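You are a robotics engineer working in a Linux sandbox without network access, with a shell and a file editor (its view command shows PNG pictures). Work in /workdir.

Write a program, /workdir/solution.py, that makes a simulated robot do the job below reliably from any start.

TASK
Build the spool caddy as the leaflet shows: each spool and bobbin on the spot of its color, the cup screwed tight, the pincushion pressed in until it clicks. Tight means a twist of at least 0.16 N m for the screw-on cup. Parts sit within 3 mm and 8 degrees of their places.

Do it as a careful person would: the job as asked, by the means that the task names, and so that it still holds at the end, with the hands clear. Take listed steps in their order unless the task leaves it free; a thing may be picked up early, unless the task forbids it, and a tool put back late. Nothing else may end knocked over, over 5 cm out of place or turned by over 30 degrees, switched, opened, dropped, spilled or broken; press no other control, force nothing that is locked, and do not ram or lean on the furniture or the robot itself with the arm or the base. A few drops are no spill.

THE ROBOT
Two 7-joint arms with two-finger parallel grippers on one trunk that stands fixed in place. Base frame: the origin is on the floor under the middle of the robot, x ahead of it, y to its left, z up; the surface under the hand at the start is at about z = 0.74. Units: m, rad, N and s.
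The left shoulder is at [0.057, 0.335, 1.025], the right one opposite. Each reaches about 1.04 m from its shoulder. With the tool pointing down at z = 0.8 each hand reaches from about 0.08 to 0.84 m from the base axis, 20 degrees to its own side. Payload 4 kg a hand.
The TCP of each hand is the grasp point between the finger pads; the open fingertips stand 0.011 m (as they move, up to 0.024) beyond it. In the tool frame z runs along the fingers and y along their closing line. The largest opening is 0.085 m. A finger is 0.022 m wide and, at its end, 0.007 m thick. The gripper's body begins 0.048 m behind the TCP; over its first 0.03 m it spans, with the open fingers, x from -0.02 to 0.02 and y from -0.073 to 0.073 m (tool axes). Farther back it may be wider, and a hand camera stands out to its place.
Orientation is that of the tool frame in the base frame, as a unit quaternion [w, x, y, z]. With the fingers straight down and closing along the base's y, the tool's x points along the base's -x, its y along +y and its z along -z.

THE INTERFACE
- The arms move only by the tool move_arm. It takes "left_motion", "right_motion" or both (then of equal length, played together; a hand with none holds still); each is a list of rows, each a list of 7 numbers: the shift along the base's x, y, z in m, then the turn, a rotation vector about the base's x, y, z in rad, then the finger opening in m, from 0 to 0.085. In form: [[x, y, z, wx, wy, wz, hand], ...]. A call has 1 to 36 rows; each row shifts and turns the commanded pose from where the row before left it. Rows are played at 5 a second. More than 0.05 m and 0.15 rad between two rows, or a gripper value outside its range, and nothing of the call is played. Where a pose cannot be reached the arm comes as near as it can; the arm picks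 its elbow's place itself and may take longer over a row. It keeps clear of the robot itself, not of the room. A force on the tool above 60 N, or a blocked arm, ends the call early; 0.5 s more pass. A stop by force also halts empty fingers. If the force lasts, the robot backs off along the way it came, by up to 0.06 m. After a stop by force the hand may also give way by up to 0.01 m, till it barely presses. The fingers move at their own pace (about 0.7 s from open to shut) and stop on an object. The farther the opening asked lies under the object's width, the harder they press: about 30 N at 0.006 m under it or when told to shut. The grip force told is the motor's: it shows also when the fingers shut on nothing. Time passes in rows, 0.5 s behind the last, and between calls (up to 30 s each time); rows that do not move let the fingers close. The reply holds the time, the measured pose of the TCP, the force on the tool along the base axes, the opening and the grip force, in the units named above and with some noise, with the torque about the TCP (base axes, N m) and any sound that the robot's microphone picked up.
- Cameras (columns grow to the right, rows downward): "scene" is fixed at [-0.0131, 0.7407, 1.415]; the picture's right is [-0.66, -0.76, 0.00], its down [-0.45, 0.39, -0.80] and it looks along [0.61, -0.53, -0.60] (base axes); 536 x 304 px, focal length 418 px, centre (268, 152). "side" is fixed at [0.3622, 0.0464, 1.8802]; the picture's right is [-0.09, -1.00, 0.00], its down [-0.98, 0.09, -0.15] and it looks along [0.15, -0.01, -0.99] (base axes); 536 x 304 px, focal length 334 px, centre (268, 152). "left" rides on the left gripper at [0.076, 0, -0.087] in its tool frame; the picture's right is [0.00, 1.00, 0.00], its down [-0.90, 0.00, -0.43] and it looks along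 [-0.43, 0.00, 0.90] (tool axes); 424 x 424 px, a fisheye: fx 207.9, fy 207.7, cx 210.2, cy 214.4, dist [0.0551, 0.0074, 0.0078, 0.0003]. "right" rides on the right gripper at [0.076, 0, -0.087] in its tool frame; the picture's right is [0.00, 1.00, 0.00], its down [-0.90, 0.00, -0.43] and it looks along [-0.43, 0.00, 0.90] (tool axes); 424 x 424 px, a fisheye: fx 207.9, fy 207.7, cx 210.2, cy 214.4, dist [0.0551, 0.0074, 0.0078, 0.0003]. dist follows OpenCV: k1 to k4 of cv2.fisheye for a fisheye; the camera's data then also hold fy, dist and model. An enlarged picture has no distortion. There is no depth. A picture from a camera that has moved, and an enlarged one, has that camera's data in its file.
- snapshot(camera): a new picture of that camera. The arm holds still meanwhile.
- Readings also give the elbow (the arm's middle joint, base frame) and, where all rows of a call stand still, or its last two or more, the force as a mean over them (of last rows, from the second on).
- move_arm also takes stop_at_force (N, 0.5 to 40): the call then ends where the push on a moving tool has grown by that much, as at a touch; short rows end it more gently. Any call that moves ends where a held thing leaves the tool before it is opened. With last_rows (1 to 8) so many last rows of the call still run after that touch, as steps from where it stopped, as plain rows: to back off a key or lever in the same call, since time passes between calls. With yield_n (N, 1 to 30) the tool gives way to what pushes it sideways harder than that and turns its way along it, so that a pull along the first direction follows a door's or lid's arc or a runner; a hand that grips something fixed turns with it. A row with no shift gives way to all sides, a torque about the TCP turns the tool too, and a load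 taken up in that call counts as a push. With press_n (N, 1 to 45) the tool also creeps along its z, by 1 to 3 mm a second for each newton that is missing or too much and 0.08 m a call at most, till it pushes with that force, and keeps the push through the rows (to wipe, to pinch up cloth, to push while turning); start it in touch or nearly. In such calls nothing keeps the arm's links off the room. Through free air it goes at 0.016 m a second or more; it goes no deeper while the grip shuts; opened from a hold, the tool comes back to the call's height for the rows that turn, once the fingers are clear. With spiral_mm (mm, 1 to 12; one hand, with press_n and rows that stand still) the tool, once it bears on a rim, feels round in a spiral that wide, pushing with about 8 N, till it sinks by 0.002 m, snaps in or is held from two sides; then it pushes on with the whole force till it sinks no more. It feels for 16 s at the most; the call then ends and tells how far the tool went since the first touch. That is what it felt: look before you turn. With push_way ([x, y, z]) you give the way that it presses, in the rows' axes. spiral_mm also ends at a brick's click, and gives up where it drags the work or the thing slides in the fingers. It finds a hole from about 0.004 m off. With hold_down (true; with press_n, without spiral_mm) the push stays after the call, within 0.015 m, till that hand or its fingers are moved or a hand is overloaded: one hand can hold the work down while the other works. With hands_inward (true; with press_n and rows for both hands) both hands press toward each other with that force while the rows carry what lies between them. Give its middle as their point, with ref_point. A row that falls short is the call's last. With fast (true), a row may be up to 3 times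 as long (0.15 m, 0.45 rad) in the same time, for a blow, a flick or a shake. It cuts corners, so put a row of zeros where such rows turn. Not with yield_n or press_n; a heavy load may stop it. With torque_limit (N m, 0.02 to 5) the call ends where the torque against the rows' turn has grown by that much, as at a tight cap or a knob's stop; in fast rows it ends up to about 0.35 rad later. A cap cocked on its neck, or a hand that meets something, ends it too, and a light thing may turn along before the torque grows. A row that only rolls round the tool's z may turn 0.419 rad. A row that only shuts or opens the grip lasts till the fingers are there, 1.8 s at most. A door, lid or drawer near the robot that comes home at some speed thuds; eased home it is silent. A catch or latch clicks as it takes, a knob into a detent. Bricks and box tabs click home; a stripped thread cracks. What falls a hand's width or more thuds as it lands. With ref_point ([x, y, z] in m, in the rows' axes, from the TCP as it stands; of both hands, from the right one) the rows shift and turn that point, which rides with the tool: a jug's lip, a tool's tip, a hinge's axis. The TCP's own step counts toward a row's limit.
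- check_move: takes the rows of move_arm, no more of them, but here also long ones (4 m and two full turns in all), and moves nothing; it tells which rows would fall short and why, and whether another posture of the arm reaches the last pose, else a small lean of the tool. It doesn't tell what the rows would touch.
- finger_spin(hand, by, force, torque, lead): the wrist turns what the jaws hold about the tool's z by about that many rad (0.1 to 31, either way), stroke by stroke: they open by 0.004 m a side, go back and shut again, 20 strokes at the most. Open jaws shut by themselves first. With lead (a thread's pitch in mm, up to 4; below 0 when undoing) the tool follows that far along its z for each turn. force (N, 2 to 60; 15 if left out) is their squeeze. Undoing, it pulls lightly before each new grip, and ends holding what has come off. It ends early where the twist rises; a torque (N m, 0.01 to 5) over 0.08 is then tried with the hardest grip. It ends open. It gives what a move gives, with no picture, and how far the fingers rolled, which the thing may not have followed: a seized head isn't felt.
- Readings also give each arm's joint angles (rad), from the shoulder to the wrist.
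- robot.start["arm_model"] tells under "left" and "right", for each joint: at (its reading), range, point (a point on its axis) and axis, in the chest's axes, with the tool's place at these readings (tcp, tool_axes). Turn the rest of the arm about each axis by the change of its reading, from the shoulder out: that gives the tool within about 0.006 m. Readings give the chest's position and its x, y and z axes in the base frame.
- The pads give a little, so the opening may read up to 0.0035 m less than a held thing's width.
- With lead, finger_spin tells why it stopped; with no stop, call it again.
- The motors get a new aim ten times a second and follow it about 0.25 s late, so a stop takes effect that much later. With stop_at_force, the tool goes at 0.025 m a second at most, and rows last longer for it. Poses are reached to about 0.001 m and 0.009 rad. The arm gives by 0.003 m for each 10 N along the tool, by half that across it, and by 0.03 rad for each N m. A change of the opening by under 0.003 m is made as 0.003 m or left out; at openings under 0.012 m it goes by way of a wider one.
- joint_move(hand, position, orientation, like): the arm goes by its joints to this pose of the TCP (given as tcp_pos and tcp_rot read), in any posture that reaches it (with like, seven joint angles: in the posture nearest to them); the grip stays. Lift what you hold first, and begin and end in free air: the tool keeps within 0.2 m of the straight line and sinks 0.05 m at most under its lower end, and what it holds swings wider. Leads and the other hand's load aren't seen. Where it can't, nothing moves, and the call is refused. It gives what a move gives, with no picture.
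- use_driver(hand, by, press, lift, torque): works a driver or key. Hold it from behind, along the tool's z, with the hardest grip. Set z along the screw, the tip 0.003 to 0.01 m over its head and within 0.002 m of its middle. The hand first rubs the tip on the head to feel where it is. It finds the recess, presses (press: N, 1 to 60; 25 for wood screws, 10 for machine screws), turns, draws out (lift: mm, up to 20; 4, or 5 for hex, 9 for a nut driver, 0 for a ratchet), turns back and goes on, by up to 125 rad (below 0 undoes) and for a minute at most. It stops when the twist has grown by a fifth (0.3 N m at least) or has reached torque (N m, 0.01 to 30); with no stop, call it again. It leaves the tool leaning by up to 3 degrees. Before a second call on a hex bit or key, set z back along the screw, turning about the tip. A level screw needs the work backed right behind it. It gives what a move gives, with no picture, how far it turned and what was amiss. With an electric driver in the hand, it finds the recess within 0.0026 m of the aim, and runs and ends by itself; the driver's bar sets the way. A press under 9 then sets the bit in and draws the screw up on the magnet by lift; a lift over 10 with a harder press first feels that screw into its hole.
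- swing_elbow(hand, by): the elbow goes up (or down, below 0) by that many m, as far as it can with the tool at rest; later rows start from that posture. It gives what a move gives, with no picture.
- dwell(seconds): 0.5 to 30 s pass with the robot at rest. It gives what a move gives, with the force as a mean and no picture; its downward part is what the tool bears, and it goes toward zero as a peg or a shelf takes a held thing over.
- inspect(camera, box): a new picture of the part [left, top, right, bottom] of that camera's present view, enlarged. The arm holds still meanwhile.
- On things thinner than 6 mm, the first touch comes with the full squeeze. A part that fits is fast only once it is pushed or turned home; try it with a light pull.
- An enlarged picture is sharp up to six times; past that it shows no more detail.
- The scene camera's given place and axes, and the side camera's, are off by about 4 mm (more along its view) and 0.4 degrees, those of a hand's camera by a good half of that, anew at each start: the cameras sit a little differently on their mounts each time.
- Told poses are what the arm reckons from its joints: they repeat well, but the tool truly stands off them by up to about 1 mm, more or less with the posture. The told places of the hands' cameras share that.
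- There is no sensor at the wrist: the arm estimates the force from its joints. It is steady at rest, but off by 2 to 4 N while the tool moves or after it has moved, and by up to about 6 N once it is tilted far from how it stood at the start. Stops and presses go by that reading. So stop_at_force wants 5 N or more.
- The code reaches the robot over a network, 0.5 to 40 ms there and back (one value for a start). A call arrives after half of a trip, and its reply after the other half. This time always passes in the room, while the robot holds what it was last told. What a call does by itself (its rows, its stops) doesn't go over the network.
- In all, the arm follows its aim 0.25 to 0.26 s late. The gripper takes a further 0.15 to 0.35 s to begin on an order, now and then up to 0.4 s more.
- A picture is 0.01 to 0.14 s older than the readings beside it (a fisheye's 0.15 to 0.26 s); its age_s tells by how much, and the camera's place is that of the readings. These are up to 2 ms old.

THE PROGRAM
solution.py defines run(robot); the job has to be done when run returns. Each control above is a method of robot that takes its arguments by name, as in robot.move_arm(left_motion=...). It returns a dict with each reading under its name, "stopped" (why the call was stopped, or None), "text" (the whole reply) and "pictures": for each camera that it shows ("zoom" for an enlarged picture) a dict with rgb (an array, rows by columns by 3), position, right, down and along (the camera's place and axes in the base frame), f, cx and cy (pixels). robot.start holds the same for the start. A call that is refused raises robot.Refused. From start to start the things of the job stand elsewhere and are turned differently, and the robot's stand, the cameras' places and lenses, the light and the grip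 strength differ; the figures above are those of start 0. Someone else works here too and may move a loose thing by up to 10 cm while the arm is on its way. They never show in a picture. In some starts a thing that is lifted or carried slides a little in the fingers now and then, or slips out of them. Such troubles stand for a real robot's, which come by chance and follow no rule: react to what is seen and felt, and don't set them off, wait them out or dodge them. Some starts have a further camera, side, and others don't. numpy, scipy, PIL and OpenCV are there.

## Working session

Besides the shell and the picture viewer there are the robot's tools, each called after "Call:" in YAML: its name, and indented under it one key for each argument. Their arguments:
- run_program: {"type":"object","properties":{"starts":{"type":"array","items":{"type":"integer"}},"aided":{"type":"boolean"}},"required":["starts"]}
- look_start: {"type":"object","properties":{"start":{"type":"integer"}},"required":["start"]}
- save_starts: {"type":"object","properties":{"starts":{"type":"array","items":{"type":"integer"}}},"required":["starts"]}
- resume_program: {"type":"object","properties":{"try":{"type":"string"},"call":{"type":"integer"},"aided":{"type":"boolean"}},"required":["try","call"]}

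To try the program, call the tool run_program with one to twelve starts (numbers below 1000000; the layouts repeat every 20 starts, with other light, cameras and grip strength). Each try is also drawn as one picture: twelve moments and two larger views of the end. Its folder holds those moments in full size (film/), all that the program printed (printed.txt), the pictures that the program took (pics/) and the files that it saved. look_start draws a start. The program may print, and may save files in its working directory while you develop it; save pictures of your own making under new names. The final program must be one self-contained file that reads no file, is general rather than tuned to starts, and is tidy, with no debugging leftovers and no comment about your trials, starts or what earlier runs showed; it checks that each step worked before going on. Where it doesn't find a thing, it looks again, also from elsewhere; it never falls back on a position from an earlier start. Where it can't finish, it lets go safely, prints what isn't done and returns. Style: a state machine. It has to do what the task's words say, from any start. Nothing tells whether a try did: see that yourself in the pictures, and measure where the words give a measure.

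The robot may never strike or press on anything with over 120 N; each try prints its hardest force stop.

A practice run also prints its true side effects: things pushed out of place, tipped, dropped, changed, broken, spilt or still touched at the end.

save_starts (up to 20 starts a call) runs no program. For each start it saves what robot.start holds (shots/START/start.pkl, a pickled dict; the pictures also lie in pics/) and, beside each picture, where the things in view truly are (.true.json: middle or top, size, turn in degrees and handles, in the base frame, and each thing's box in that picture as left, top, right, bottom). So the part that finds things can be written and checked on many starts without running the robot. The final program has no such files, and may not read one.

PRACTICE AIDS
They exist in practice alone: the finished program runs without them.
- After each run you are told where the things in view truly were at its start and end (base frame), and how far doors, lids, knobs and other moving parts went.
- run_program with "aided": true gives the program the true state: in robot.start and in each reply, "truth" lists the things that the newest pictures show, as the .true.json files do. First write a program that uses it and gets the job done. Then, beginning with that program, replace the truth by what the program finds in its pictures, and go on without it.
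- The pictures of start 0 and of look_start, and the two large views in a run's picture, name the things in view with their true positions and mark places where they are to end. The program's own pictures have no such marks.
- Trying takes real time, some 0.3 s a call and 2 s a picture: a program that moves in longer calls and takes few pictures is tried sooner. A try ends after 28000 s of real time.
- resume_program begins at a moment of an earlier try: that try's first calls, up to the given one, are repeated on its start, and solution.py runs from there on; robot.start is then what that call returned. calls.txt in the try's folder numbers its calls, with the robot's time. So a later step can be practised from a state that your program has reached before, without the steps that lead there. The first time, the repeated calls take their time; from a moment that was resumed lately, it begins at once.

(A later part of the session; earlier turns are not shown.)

View /workdir/tmp/a.png

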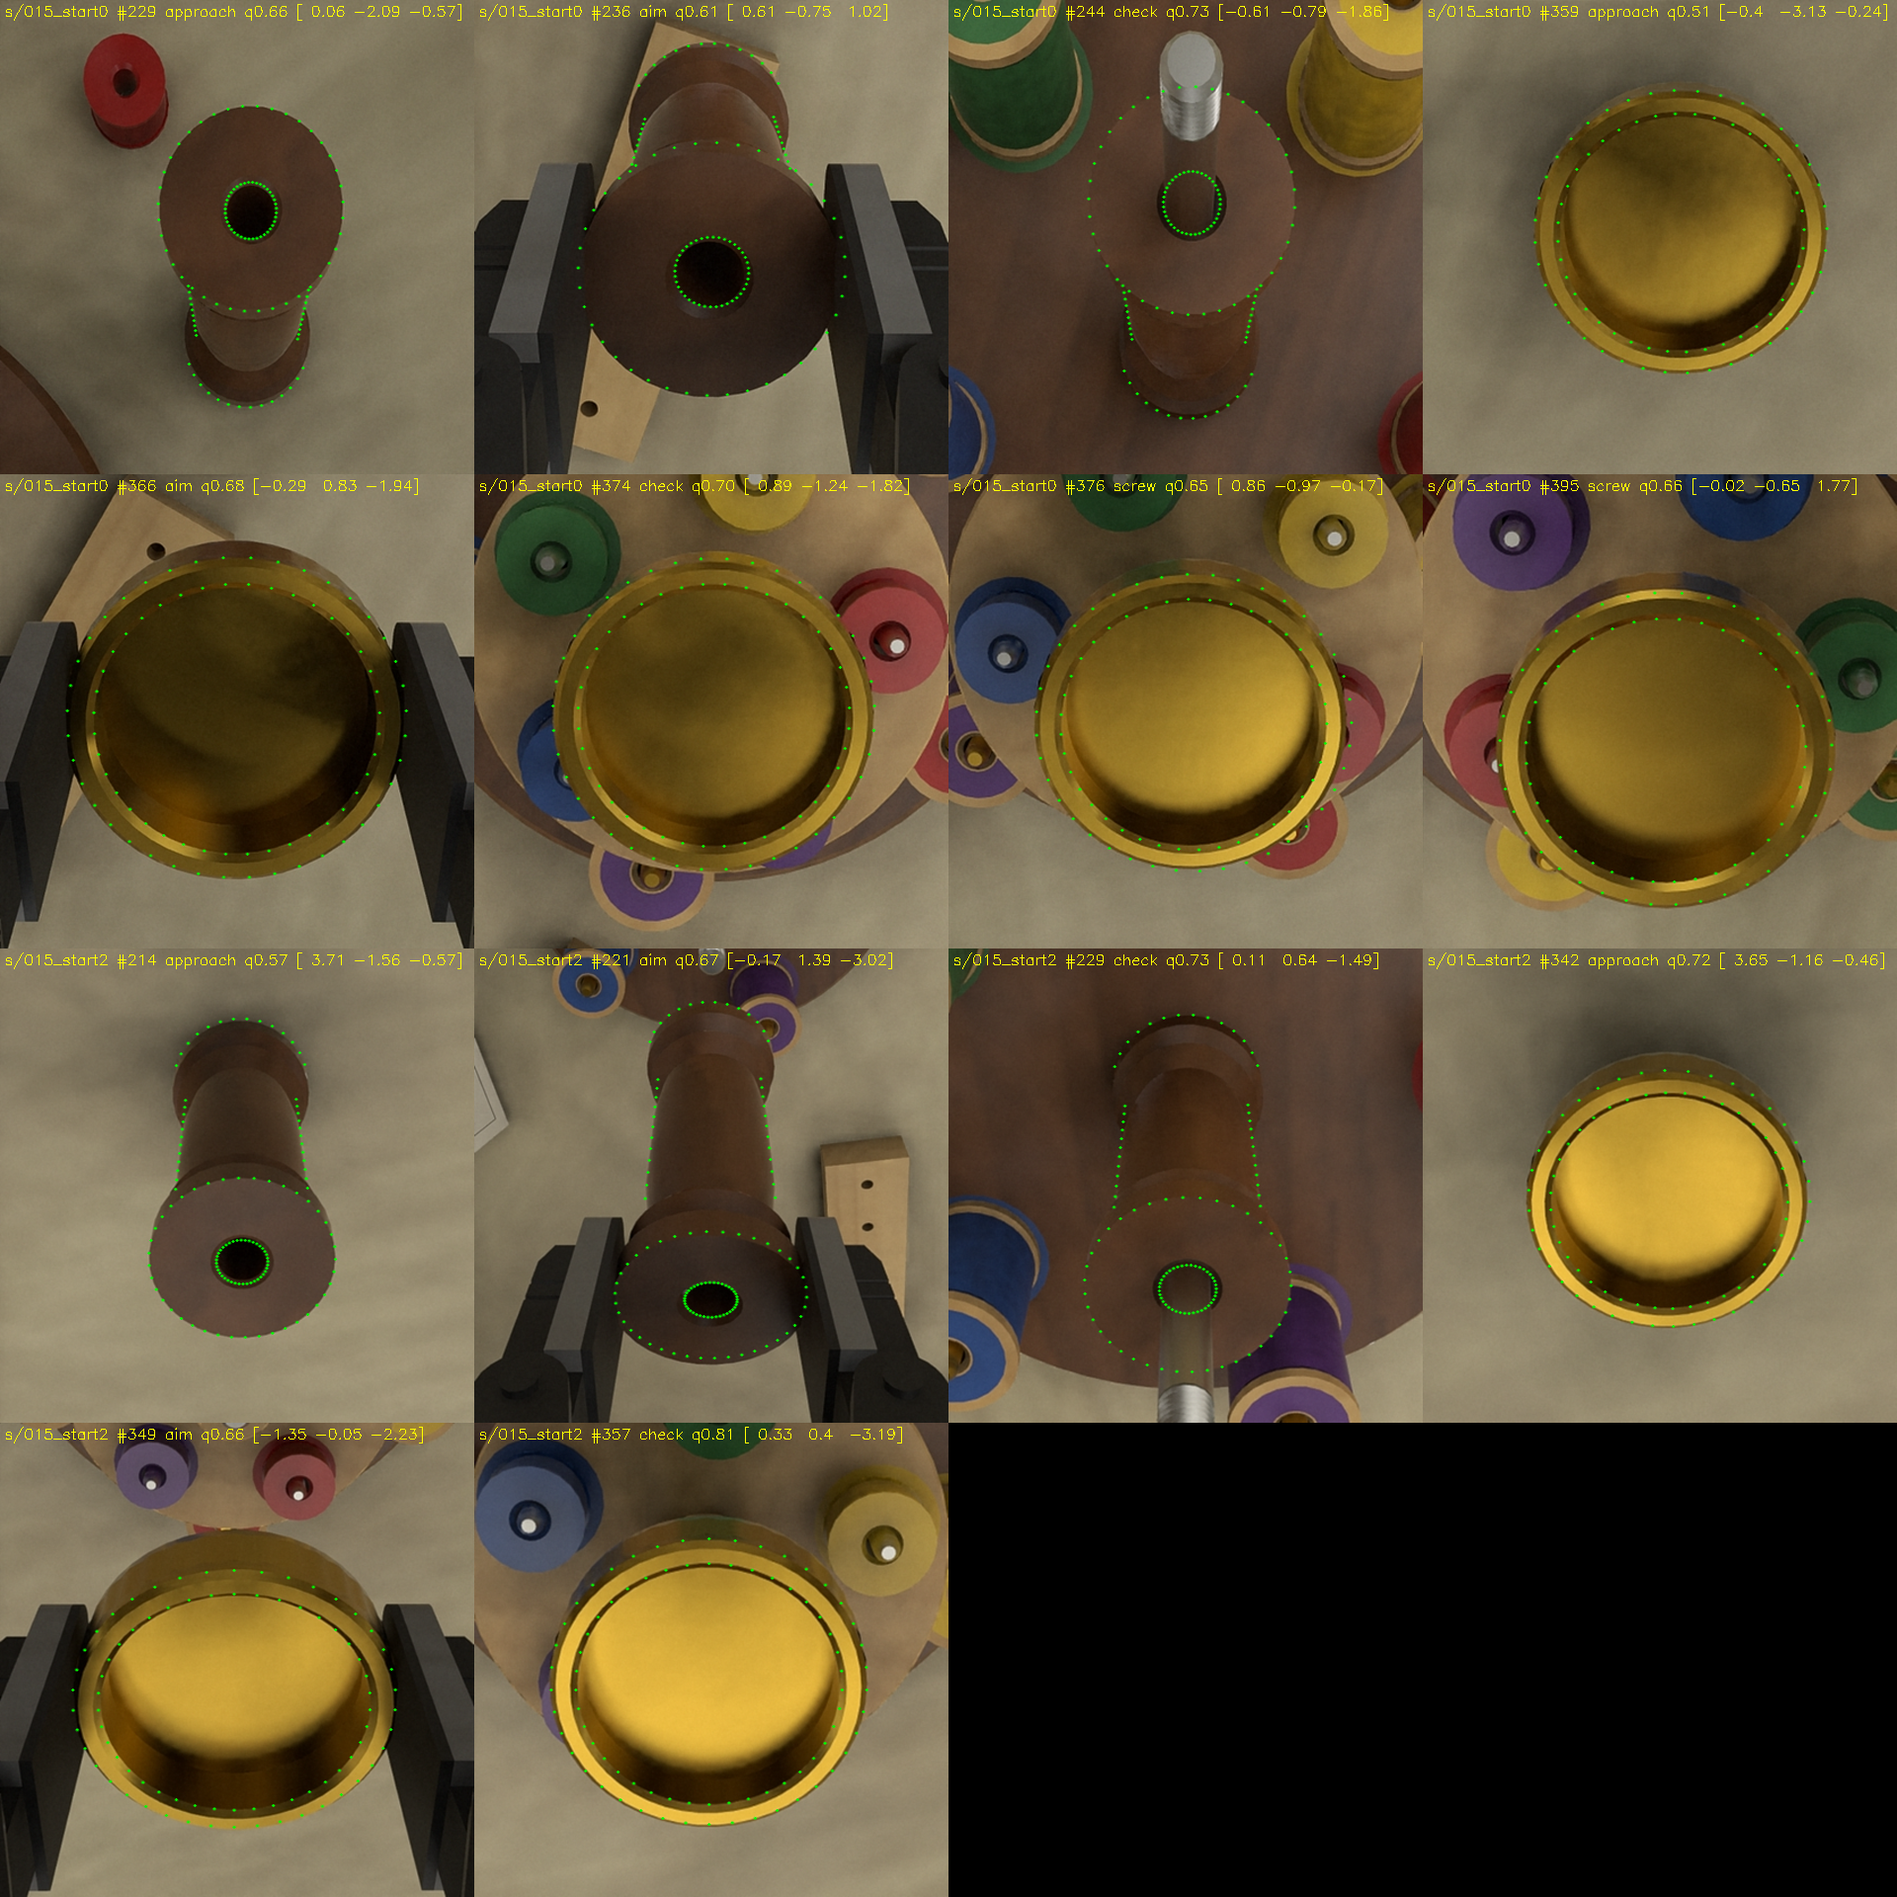

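```bash
cd /workdir && ls && wc -l src/* dev/* && cat build.sh && cat src/a_head* src/a_parts* src/b_view*
```

```text
build.sh
dev
pics
runs
shots
solution.py
src
start0
tmp
   72 src/a_head.py
  101 src/a_parts.py
   45 src/b_view.py
  198 src/c_find.py
  153 src/c_measure.py
   14 src/d_a_shape.py
  147 src/d_hand.py
  187 src/e_plan.py
   93 src/f_scene.py
  438 src/g_job.py
   24 dev/data.py
   24 dev/e1.py
   33 dev/e2.py
   26 dev/e3.py
   43 dev/e4.py
   15 dev/e5.py
   15 dev/e6.py
   18 dev/e7.py
    4 dev/ed.py
   16 dev/k0.py
    3 dev/lg.sh
   25 dev/ov.py
   25 dev/rec.py
   33 dev/tail.py
   44 dev/v0.py
   53 dev/x0.py
   31 dev/x1.py
 1880 total
#!/bin/sh
# usage: build.sh [dev]
cd /workdir; export LC_ALL=C
if [ "$1" = dev ]; then cat src/*.py dev/rec.py dev/tail.py > solution.py; else cat src/*.py > solution.py; fi
python3 -m py_compile solution.py && rm -rf __pycache__
"""Builds the spool caddy: pins, spools, column, deck, bobbins, cup and pincushion.

The hand cameras map the table, every part is measured again before it is gripped and while it
is held, and every fit is made with a force stop and checked before the fingers let go.
"""
import math
from collections import Counter
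from dataclasses import dataclass, field, replace
from enum import Enum, auto

import cv2
import numpy as np
from scipy.optimize import least_squares
from scipy.spatial.transform import Rotation

MM = 1e-3
TABLE = 0.74
UP = np.array([0.0, 0.0, 1.0])


class Trouble(Exception):
    """A step did not come out as it should."""


def wrap(angle):
    return (angle + np.pi) % (2 * np.pi) - np.pi


def unit(v):
    return v / np.maximum(np.linalg.norm(v, axis=-1, keepdims=True), 1e-12)


def dot(a, b):
    return (a * b).sum(-1)


def level(angle):
    """The level unit vectors with these headings."""
    angle = np.asarray(angle, float)
    return np.stack([np.cos(angle), np.sin(angle), 0 * angle], -1)


def turn(vector):
    return Rotation.from_rotvec(vector).as_matrix()


def frames(poses):
    """Tool axes of poses (x, y, z, heading, tilt).

    The heading points to the camera's side of the hand, and the fingers lean that way by the tilt.
    """
    ahead, tilt = level(poses[..., 3]), poses[..., 4:5]
    x = ahead * np.cos(tilt) + UP * np.sin(tilt)
    z = ahead * np.sin(tilt) - UP * np.cos(tilt)
    return np.stack([x, np.cross(z, x), z], -1)


def through(corners, step, angle):
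    """Poses along straight lines through these poses, at most so far apart."""
    path = [corners[0]]
    for corner in corners[1:]:
        way = corner - path[-1]
        count = max(np.linalg.norm(way[:3]) / step, np.linalg.norm(way[3:]) / angle, 1)
        path.extend(np.linspace(path[-1], corner, math.ceil(count) + 1)[1:])


def fingertip(opening):
    """How far the fingertips stand beyond the TCP."""
    return math.sqrt(0.057 ** 2 - (opening / 2 - 0.0052) ** 2) - 0.0325


# ---------------------------------------------------------------- the kit, as the leaflet shows it

COLOURS = ("red", "yellow", "green", "blue", "purple")
SPOT_ANGLES = np.arange(5) * 2 * np.pi / 5
DECK_TURN = np.pi / 5


@dataclass(frozen=True)
class Kind:
    """A turned part. All measures are in mm, with heights counted from its foot."""

    name: str
    radius: float
    height: float
    grip_width: float = 0
    tips_at: float = 0      # height of the fingertips in a grip
    entry: float = 0        # how far above its seat it meets what takes it
    proud: float = 0        # how far above its seat it rests when it is only put on
    bulk: tuple = ()        # (radius, from, to) of the cylinder that shows its colour
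    rims: tuple = ()        # (radius, height) of circles that are seen whole from above
    hems: tuple = ()        # (radius, height) of circles whose near half is seen
    walls: tuple = ()       # (radius, from, to) of cylinders whose outline is seen


BASE = Kind("base", 90, 22)
HOLE = Kind("hole", 17.7, 0, rims=((17.7, 0), (4, 0)))
ROD = Kind("rod", 4, 149, rims=((4, 148), (3, 149)), walls=((4, 138, 147),))
PIN = Kind("pin", 3, 64, 6, 46, 14, 0, (3, 0, 64), rims=((3, 62), (1.8, 64)), hems=((3, 2),), walls=((3, 18, 60),))
SPOOL = Kind("spool", 15.3, 44, 30.6, 22, 50, 0, (14.4, 3, 42), rims=((15.3, 44), (12.5, 44)),
             hems=((15.3, 0), (15.3, 41)), walls=((14.4, 5, 38),))
COLUMN = Kind("column", 17, 85, 34, 69, 127, 0, (14.5, 0, 85), rims=((17, 85), (4.7, 85)), hems=((17, 0),),
              walls=((13.5, 14, 60),))
DECK = Kind("deck", 49, 30, 22.4, 16, 42, 0, rims=((11.2, 30), (49, 6)))
BOBBIN = Kind("bobbin", 10.25, 11.7, 20.5, 2.5, 17, 0, (10.25, 0, 11.7), rims=((10.25, 11.7), (4, 11.7)),
              hems=((10.25, 0),))
CUP = Kind("cup", 24.3, 28.7, 48.6, 13, 12, 9.5, (24, 14, 28.7), rims=((24.3, 28.7), (20.5, 28.7)))
CUSHION = Kind("pincushion", 26.5, 37.5, 52, 13, 9, 1.5, (23, 12, 30), rims=((7.3, 37.5),))
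RACK = Kind("rack", 93, 20)
LEAFLET = Kind("leaflet", 212, 260)

BASE_RING, BASE_SPOT = 68.8 * MM, HOLE.radius * MM
DECK_RING, DECK_SPOT, DECK_PLATE = 35 * MM, 12.5 * MM, 6 * MM
RACK_PITCH, THREAD_PITCH = 36 * MM, 1.5 * MM
LEAFLET_SLOPE = np.array([0.148, 0.0, 0.261])


@dataclass(eq=False)
class Thing:
    kind: Kind
    colour: str = ""
    foot: np.ndarray = None
    yaw: float = 0.0
    axis: np.ndarray = field(default_factory=UP.copy)
    fitted: bool = False    # it is on the caddy
    held: bool = False
    doubted: bool = False   # it has to be looked for again

    def __str__(self):
        return f"{self.colour} {self.kind.name}" if self.kind in (SPOOL, BOBBIN) else self.kind.name

    def frame(self):
        return axis_frame(self.axis) @ turn(self.yaw * UP)

    def point(self, own):
        return self.foot + own @ self.frame().T

    def moved(self, shift, spin, pivot):
        """A copy that is turned about the pivot and then shifted."""
        frame = spin @ self.frame()
        flat = axis_frame(frame[:, 2]).T @ frame
        return replace(self, foot=pivot + spin @ (self.foot - pivot) + shift, axis=frame[:, 2],
                       yaw=math.atan2(flat[1, 0], flat[0, 0]))

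    def take_place_of(self, other):
        self.foot, self.axis, self.yaw = other.foot, other.axis, other.yaw


def spots(kind):
    """(middle, radius) of the five coloured spots in the base's or the deck's own frame."""
    spread, height, spot = ((BASE_RING, BASE.height * MM, BASE_SPOT) if kind is BASE
                            else (DECK_RING, DECK_PLATE, DECK_SPOT))
    return [(spread * level(angle) + height * UP, spot) for angle in SPOT_ANGLES]


def axis_frame(axis):
    """The shortest turn that takes the upright to this axis."""
    pivot = np.cross(UP, axis)
    return turn(unit(pivot + [1e-9, 0, 0]) * math.atan2(np.linalg.norm(pivot), axis[2]))


def placed(points, feet, yaws):
    """Points of a thing's own frame, for each of its supposed places."""
    yaws = np.asarray(yaws)[..., None]
    return (feet[..., None, :] + points[:, :1] * level(yaws) + points[:, 1:2] * level(yaws + np.pi / 2)
            + points[:, 2:] * UP)


def ring(radius, height, count, centre=0.0):
    return centre + radius * level(np.arange(count) * 2 * np.pi / count) + height * UP


def camera_axes(picture):
    u, _, vt = np.linalg.svd(np.column_stack([picture["right"], picture["down"], picture["along"]]))
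    return u @ vt


class View:
    """A picture with its camera, corrected for how the camera sits on its mount."""

    def __init__(self, picture, mount):
        self.picture, self.rgb = picture, picture["rgb"]
        self.told_axes, self.told_place = camera_axes(picture), np.array(picture["position"], float)
        self.centre = np.array([picture["cx"], picture["cy"]]) - 0.5
        self.focal = np.array([picture["f"], picture.get("fy", picture["f"])])
        self.fisheye = picture.get("model") == "fisheye"
        self.remount(mount)

    def remount(self, mount):
        self.place = self.told_place + self.told_axes @ mount[:3]
        self.axes = self.told_axes @ turn(mount[3:])
        return self

    def lens_radius(self, angle):
        return angle * np.polyval([*self.picture["dist"][::-1], 1], angle ** 2)

    def project(self, points):
        seen = (points - self.place) @ self.axes
        if not self.fisheye:
            return self.centre + self.focal * seen[..., :2] / seen[..., 2:]
        off = np.maximum(np.hypot(seen[..., :1], seen[..., 1:2]), 1e-9)
        radius = self.lens_radius(np.arctan2(off, seen[..., 2:]))
        return self.centre + self.focal * seen[..., :2] * radius / off

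    def rays(self, pixels):
        flat = (pixels - self.centre) / self.focal
        radius = np.linalg.norm(flat, axis=-1, keepdims=True)
        angles = np.linspace(0, 1.5, 300)
        angle = np.interp(radius, self.lens_radius(angles), angles) if self.fisheye else np.arctan(radius)
        return np.concatenate([unit(flat) * np.sin(angle), np.cos(angle)], -1) @ self.axes.T

    def on_level(self, pixels, height):
        """Where the rays of these pixels meet a level plane."""
        rays = self.rays(pixels)
        return self.place + rays * (height - self.place[2]) / np.minimum(rays[..., 2:], -1e-3)
```

```bash
cd /workdir && cat src/c_find* src/c_measure*
```

```text
# ---------------------------------------------------------------- finding things by their colours

# hue from and to in degrees, and the strengths at which a paint begins, is full and ends
PAINTS = {
    "red": (-14, 25, 0.2, 0.42, 9), "purple": (40, 80, 0.13, 0.3, 9), "blue": (96, 150, 0.17, 0.3, 9),
    "green": (165, 240, 0.08, 0.2, 9), "yellow": (-100, -72, 0.15, 0.4, 9),
    "wood": (-105, -42, 0.07, 0.16, 0.7), "walnut": (-55, 30, 0.07, 0.16, 0.6),
    "paper": (75, 135, 0.03, 0.09, 0.4),
}
LIKE_ENOUGH = 0.33


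def ramp(x, zero, one):
    return np.clip((x - zero) / (one - zero), 0, 1)


def chroma(rgb):
    logs = np.log(rgb + 4.0)
    return np.stack([logs[..., 0] - logs[..., 1], logs[..., 2] - logs[..., 1]], -1)


def table_tint(views):
    """The colour that the table has for one camera."""
    spread = np.stack(np.meshgrid(np.linspace(0.34, 0.95, 40), np.linspace(-0.55, 0.55, 70), [TABLE]), -1)
    samples = []
    for view in views:
        u, v = view.project(spread.reshape(-1, 3)).round().astype(int).T
        clear = (u > 40) & (u < 384) & (v > 40) & (v < 235)
        samples.append(view.rgb[v[clear], u[clear]])
    samples = np.concatenate(samples)
    return np.median(chroma(samples[samples.max(1) < 248]), axis=0)


class Painted:
    """A wide picture sorted into paints, with a mask of what is still open to explanation."""

    def __init__(self, view, tint):
        self.view = view
        rgb = cv2.GaussianBlur(view.rgb.astype(np.float32), (0, 0), 0.7)
        colour = chroma(rgb) - tint
        hue, strength = np.degrees(np.arctan2(colour[..., 1], colour[..., 0])), np.hypot(*colour.T).T
        self.paint = {}
        for name, (low, high, begins, full, ends) in PAINTS.items():
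            outside = np.abs((hue - (low + high) / 2 + 180) % 360 - 180) - (high - low) / 2
            self.paint[name] = (ramp(outside, 10, 0) * ramp(strength, begins, full)
                                * ramp(strength, 1.3 * ends, ends))
        daylight = rgb[..., 0] / (cv2.medianBlur(view.rgb[..., 0].copy(), 41) + 1.0)
        self.paint["green"] *= ramp(daylight, 1.35, 1.1)
        light = rgb[..., 1] / np.median(rgb[60:230, 60:-60, 1])
        self.paint["table"] = ramp(strength, 0.22, 0.12) * ramp(light, 0.4, 0.55)
        black = (light < 0.42) & (strength < 0.35)
        black[:225], black[-1] = False, True
        patches = cv2.connectedComponents(black.astype(np.uint8))[1]
        hand = cv2.dilate((patches == patches[-1, 0]).astype(np.uint8), np.ones((7, 7), np.uint8))
        self.open = (hand == 0) & (cv2.erode(light, np.ones((3, 3), np.uint8)) > 0.08)
        self.open[0] = self.open[330:] = self.open[:, [0, -1]] = False

    def cover(self, points):
        """Takes the outline of these points out of further searches."""
        if ((points - self.view.place) @ self.view.axes[:, 2]).min() > 0:
            hull = cv2.convexHull(self.view.project(points).round().astype(np.int32))
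            self.open &= cv2.fillConvexPoly(np.zeros(self.open.shape, np.uint8), hull, 1) == 0

    def sums(self, paint, points):
        """How much of a paint lies at the points, and what share of them is in view."""
        u, v = np.moveaxis(self.view.project(points).round().astype(int), -1, 0)
        u, v = np.clip(u, 0, self.open.shape[1] - 1), np.clip(v, 0, self.open.shape[0] - 1)
        seen = self.open[v, u]
        return np.array([(self.paint[paint][v, u] * seen).mean(-1), seen.mean(-1)])


def rectangle(half_x, half_y, count=8):
    along = np.linspace(-0.95, 0.95, count)
    sides = [(x, y) for edge in (-1, 1) for step in along for x, y in ((edge, step), (step, edge))]
    return np.array([(x * half_x, y * half_y, 0) for x, y in sides])


def on_leaflet(margin):
    flat = rectangle(0.5 + margin / 0.3, LEAFLET.radius * MM + margin)
    return (0.5 + flat[:, :1]) * LEAFLET_SLOPE + flat * [0, 1, 0]


def flat_pattern(kind):
    """(paint, points that show it, points that do not) in the thing's own frame."""
    if kind is LEAFLET:
        return [("paper", np.concatenate([on_leaflet(-0.006), on_leaflet(-0.014)]),
                 np.concatenate([on_leaflet(0.006), on_leaflet(0.014)]))]
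    if kind is RACK:
        top = RACK.height * MM * UP
        inside = np.concatenate([rectangle(0.087, 0.021), rectangle(0.087, 0.021) + top])
        return [("wood", inside, np.concatenate([rectangle(0.096, 0.031), rectangle(0.096, 0.031) + top]))]
    return [(colour, ring(0.65 * radius, 0, 8, middle), ring(1.4 * radius, 0, 8, middle))
            for colour, (middle, radius) in zip(COLOURS, spots(kind))]


def solid_pattern(thing, eye, feet, axes):
    """Points inside and just outside the outline that a cylinder has for this eye."""
    radius, low, high = np.array(thing.kind.bulk) * MM
    middle = feet + axes * (low + high) / 2
    sight = unit(middle - eye)
    across = unit(np.cross(sight, axes) + 1e-9)
    angles = (np.arange(14)[:, None] + 0.5) * 2 * np.pi / 14
    out = across[:, None] * np.cos(angles) + np.cross(across, sight)[:, None] * np.sin(angles)
    axes = axes[:, None]
    edge = (axes * np.clip(1.5 * np.sin(angles), -1, 1) * (high - low) / 2
            + radius * unit(out - axes * dot(out, axes)[..., None]))
    middle = middle[:, None]
    return [(thing.colour, np.concatenate([middle + 0.55 * edge, middle + 0.85 * edge], 1),
             middle + edge + out * (2 * MM + 0.012 * np.linalg.norm(middle - eye, axis=-1, keepdims=True)))]


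def likeness(thing, pictures, feet, yaws, lying=False):
    """How well the pictures show the thing at each supposed place: about 0.7 where it is."""
    totals = 0
    for picture in pictures:
        if thing.kind.bulk:
            axes = level(yaws) if lying else np.broadcast_to(UP, feet.shape)
            pattern = solid_pattern(thing, picture.view.place, feet, axes)
        else:
            pattern = [(paint, placed(inside, feet, yaws), placed(outside, feet, yaws))
                       for paint, inside, outside in flat_pattern(thing.kind)]
        totals = totals + np.array([[picture.sums(paint, inside), picture.sums(paint, outside),
                                     picture.sums("table", outside)]
                                    for paint, inside, outside in pattern])
    shares = totals[:, :, 0] / (totals[:, :, 1] + 0.08 * len(pictures))
    on_table = ramp(shares[0, 2], 0.1, 0.45) if thing.kind.bulk else 1
    return (shares[:, 0] - shares[:, 1]).mean(0) * on_table


def grid(*axes):
    return np.stack(np.meshgrid(*axes, indexing="ij"), -1).reshape(-1, len(axes))


def search(thing, pictures, near=None, reach=0.13):
    """The place on the table where the pictures show the thing best: (likeness, foot, yaw)."""
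    kind = thing.kind
    step = 0.012 if kind in (LEAFLET, RACK, BASE) else 0.006
    places = grid(np.arange(0.28, 1.02, step), np.arange(-0.78, 0.74, step), [TABLE])
    yaws = (np.zeros(1) if kind.bulk else np.arange(-0.4, 0.41, 0.08) if kind is LEAFLET
            else np.arange(0, np.pi if kind is RACK else 2 * np.pi, np.pi / 15))
    if near is not None:
        places = places[np.linalg.norm((places - near)[:, :2], axis=1) < reach]
    guesses = np.column_stack([np.repeat(places, len(yaws), 0), np.tile(yaws, len(places))])
    if kind.bulk:
        marks = [(thing.colour, ring(0.6 * kind.bulk[0] * MM, np.mean(kind.bulk[1:]) * MM, 3))]
    else:
        marks = [(paint, inside[::len(inside) // 4 + 1]) for paint, inside, _ in flat_pattern(kind)[::3]]
    for keep, (paint, points) in zip((6000, 1500), marks):
        hints = sum(picture.sums(paint, placed(points, guesses[:, :3], guesses[:, 3])) for picture in pictures)
        guesses = guesses[np.argsort(-hints[0] / (hints[1] + 0.08 * len(pictures)))[:keep]]
    for scale in (0.5, 0.25, 0.12, 0):
        scores = likeness(thing, pictures, guesses[:, :3], guesses[:, 3])
        best = guesses[np.argsort(-scores)[:12]]
        nudges = grid(*[[-1, 0, 1]] * 2, [0], [0] if kind.bulk else [-1, 0, 1])
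        guesses = (best[:, None] + nudges * scale * [step, step, 0, np.ptp(yaws[:2])]).reshape(-1, 4)
    return scores.max(), best[0, :3], best[0, 3]


def hull_points(thing):
    """Points whose outline is that of the thing."""
    kind = thing.kind
    if kind is LEAFLET:
        return placed(on_leaflet(0.004), thing.foot, thing.yaw)
    if kind is RACK:
        top = rectangle(0.091, 0.027, 20)
        return placed(np.concatenate([top, top + RACK.height * MM * UP]), thing.foot, thing.yaw)
    heights = {DECK: (0, DECK_PLATE), ROD: np.array(ROD.walls[0][1:]) * MM}.get(kind, (0, kind.height * MM))
    return thing.point(np.concatenate([ring(kind.radius * MM + MM, height, 20) for height in heights]))


def is_gone(thing, pictures):
    """Whether the pictures show bare table where the thing should stand."""
    points = hull_points(thing)
    inside = points.mean(0) + (points - points.mean(0)) * (0.5 if thing.kind.bulk else 0.8)
    bare, seen = sum(picture.sums("table", inside) for picture in pictures)
    return (seen > 0.6 and bare > (0.6 if thing.kind.bulk else 0.15) * seen
            and search(thing, pictures, thing.foot, 0.01)[0] < 0.2)


def find_all(things, pictures):
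    """Places the things, the surest first, and returns those that the pictures do not show."""
    missing = []
    for kinds in ((LEAFLET,), (BASE,), (DECK,), (RACK,), (CUSHION, CUP, COLUMN, SPOOL), (BOBBIN,)):
        found = {thing: search(thing, pictures) for thing in things if thing.kind in kinds}
        while found:
            thing = max(found, key=lambda t: found[t][0])
            score, foot, yaw = found.pop(thing)
            if likeness(thing, pictures, foot[None], np.array([yaw]))[0] < score - 0.1:
                found[thing] = search(thing, pictures)
            elif score < LIKE_ENOUGH:
                missing.append(thing)
            else:
                thing.foot, thing.yaw, thing.axis = foot, yaw, UP
                for picture in pictures:
                    picture.cover(hull_points(thing))
    return missing


# ---------------------------------------------------------------- measuring things by their edges

def contours(thing, eye):
    """Points on the edges that this eye sees of the thing, and their directions, in its own frame."""
    kind = thing.kind
    eye = (eye - thing.foot) @ thing.frame()
    facing, distance = math.atan2(eye[1], eye[0]), math.hypot(eye[0], eye[1]) + 1e-9
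    around = np.arange(40) * 2 * np.pi / 40
    circles = [(height * MM * UP, radius * MM, around) for radius, height in kind.rims]
    if kind in (BASE, DECK):
        circles += [(middle, radius, around) for middle, radius in spots(kind)]
    circles += [(height * MM * UP, radius * MM, facing + np.linspace(-0.9, 0.9, 14) * math.acos(radius * MM / distance))
                for radius, height in kind.hems if distance > 1.5 * radius * MM]
    points = [middle + radius * level(angles) for middle, radius, angles in circles]
    ways = [level(angles + np.pi / 2) for _, _, angles in circles]
    for radius, low, high in np.array(kind.walls) * MM:
        for side in (-1, 1) if distance > 1.5 * radius else ():
            heights = np.linspace(low, high, 12)[:, None]
            points.append(radius * level(facing + side * math.acos(radius / distance)) + heights * UP)
            ways.append(np.tile(UP, (len(heights), 1)))
    points, ways = np.concatenate(points), np.concatenate(ways)
    if not kind.rims:
        return points, ways
    radius, height = np.array(kind.rims[0]) * MM
    crossing = eye + (points - eye) * (height - eye[2]) / (points[:, 2:] - eye[2])
    seen = (points[:, 2] > height - 1e-6) | (np.hypot(crossing[:, 0], crossing[:, 1]) > 0.98 * radius)
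    return points[seen], ways[seen]


def sample(image, pixels):
    pixels = pixels.astype(np.float32)
    return cv2.remap(image, pixels[..., 0], pixels[..., 1], cv2.INTER_LINEAR, borderMode=cv2.BORDER_REPLICATE)


def shades(view, blur):
    return cv2.GaussianBlur(np.sqrt(view.rgb / np.float32(view.rgb.mean())), (0, 0), blur)


def edge_support(view, blur, pixels, normals):
    """For each set of pixels: how much edge runs through them across their normals."""
    image = shades(view, blur)
    gx, gy = (cv2.Sobel(image, cv2.CV_32F, *order) * blur / 8 for order in ((1, 0), (0, 1)))
    tensor = sample(np.stack([dot(gx, gx), dot(gx, gy), dot(gy, gy)], -1), pixels)
    nx, ny = normals.T
    across = dot(tensor, np.stack([nx * nx, 2 * nx * ny, ny * ny], -1))
    along = tensor[..., 0] + tensor[..., 2] - across
    return ((across - along) / (across + along + 0.03 ** 2)).mean(-1)


def nearest_edges(image, pixels, normals, reach):
    """How far along each normal the strongest edge lies, and how steep it is."""
    steps = np.arange(-reach - 1.5, reach + 1.6, 0.5)
    lines = pixels[:, None] + steps[:, None] * normals[:, None]
    aside = normals[:, None, ::-1] * [1, -1]
    shade = sum(sample(image, lines + k * aside) for k in (-2, 0, 2)) / 3
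    slope = np.linalg.norm(shade[:, 4:] - shade[:, :-4], axis=-1) / 2
    before, here, after = slope[:, :-2], slope[:, 1:-1], slope[:, 2:]
    peaks = here * (here >= before) * (here > after) * (1 - 0.4 * np.abs(steps[3:-3]) / reach)
    best = np.arange(len(pixels)), peaks.argmax(1)
    bend = np.minimum(before[best] - 2 * here[best] + after[best], -1e-9)
    offsets = steps[3:-3][best[1]] + np.clip(0.25 * (before[best] - after[best]) / bend, -0.5, 0.5)
    return offsets, peaks[best]


@dataclass
class Measurement:
    thing: Thing
    quality: float      # share of the expected edges that are there
    view: View
    points: np.ndarray  # the edges that were found: in the thing's frame, in the picture, and their normals
    pixels: np.ndarray
    normals: np.ndarray


def measure(view, thing, freedoms, searched, pivot=None):
    """Lays the thing's edges on those of an enlarged picture.

    Each freedom is a shift and a turn about the pivot by which the thing is likely to be off.
    The first ones are searched through to 2.5 times that size.
    """
    freedoms = np.array(freedoms)
    pivot = thing.foot if pivot is None else pivot

    def moved(amounts):
        motion = amounts @ freedoms
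        return thing.moved(motion[:3], turn(motion[3:]), pivot)

    def outline(amounts):
        guess = moved(amounts)
        points, ways = contours(guess, view.place)
        pixels = view.project(guess.point(points))
        normals = unit(view.project(guess.point(points + 1e-4 * ways)) - pixels)[:, ::-1] * [1, -1]
        slopes = np.array([view.project(moved(amounts + 0.1 * step).point(points)) - pixels
                           for step in np.eye(len(freedoms))]) * 10
        inside = ((pixels > 3) & (pixels < view.rgb.shape[0] - 4)).all(1)
        if inside.sum() < 20:
            raise Trouble(f"the {thing} is out of the picture")
        return points[inside], pixels[inside], normals[inside], slopes[:, inside]

    amounts = np.zeros(len(freedoms))
    for span, count in ((2.5, 31 if searched < 3 else 17), (0.4, 9)):
        _, pixels, normals, slopes = outline(amounts)
        trials = grid(*[np.linspace(-span, span, count)] * searched)
        stride = np.abs(slopes[:searched]).mean(1).max() * 2 * span / (count - 1)
        support = edge_support(view, float(np.clip(0.6 * stride, 1.2, 4)),
                               pixels + np.tensordot(trials, slopes[:searched], 1), normals)
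        amounts[:searched] += trials[np.argmax(support - 0.004 * dot(trials, trials))]
    image = shades(view, 1.0)
    for reach in (4, 3, 2):
        points, pixels, normals, slopes = outline(amounts)
        offsets, steepness = nearest_edges(image, pixels, normals, reach)
        pulls, change = dot(slopes, normals).T, np.zeros(len(freedoms))
        for _ in range(6):
            misses = offsets - pulls @ change
            weights = ramp(steepness, 0.004, 0.02) / (1 + (misses / 0.7) ** 2) / 1.5 ** 2
            change = np.linalg.solve(pulls.T @ (weights[:, None] * pulls) + np.eye(len(freedoms)),
                                     pulls.T @ (weights * offsets) - amounts)
        amounts = amounts + change
    good = (np.abs(misses) < 1.5) & (steepness > 0.008)
    return Measurement(moved(amounts), good.mean(), view, points[good],
                       (pixels + offsets[:, None] * normals)[good], normals[good])


def shift(way, size):
    return np.concatenate([size * MM * np.asarray(way, float), np.zeros(3)])


def spin(axis, size):
    return np.concatenate([np.zeros(3), size * np.asarray(axis, float)])


def camera_mount(measurements):
    """How a hand's camera sits, from measurements of the base with the hand turned differently.

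    Returns the mount's shift and turn, and the base.
    """
    base = measurements[0].thing
    doubts = np.concatenate([[0.01, 0.01, 0.0003, 0.1], [0.003] * 3, [0.005] * 3,
                             np.tile([0.0003] * 3 + [0.0007] * 3, len(measurements))])

    def standing(x):
        return replace(base, foot=np.array([*base.foot[:2], TABLE]) + x[:3], yaw=base.yaw + x[3], axis=UP)

    def misses(scaled):
        x = scaled * doubts
        return np.concatenate([scaled] + [
            dot(m.view.remount(x[4:10] + own).project(standing(x).point(m.points)) - m.pixels, m.normals) / 0.6
            for m, own in zip(measurements, x[10:].reshape(-1, 6))])

    x = least_squares(misses, np.zeros(len(doubts))).x * doubts
    return x[4:10], standing(x)
```

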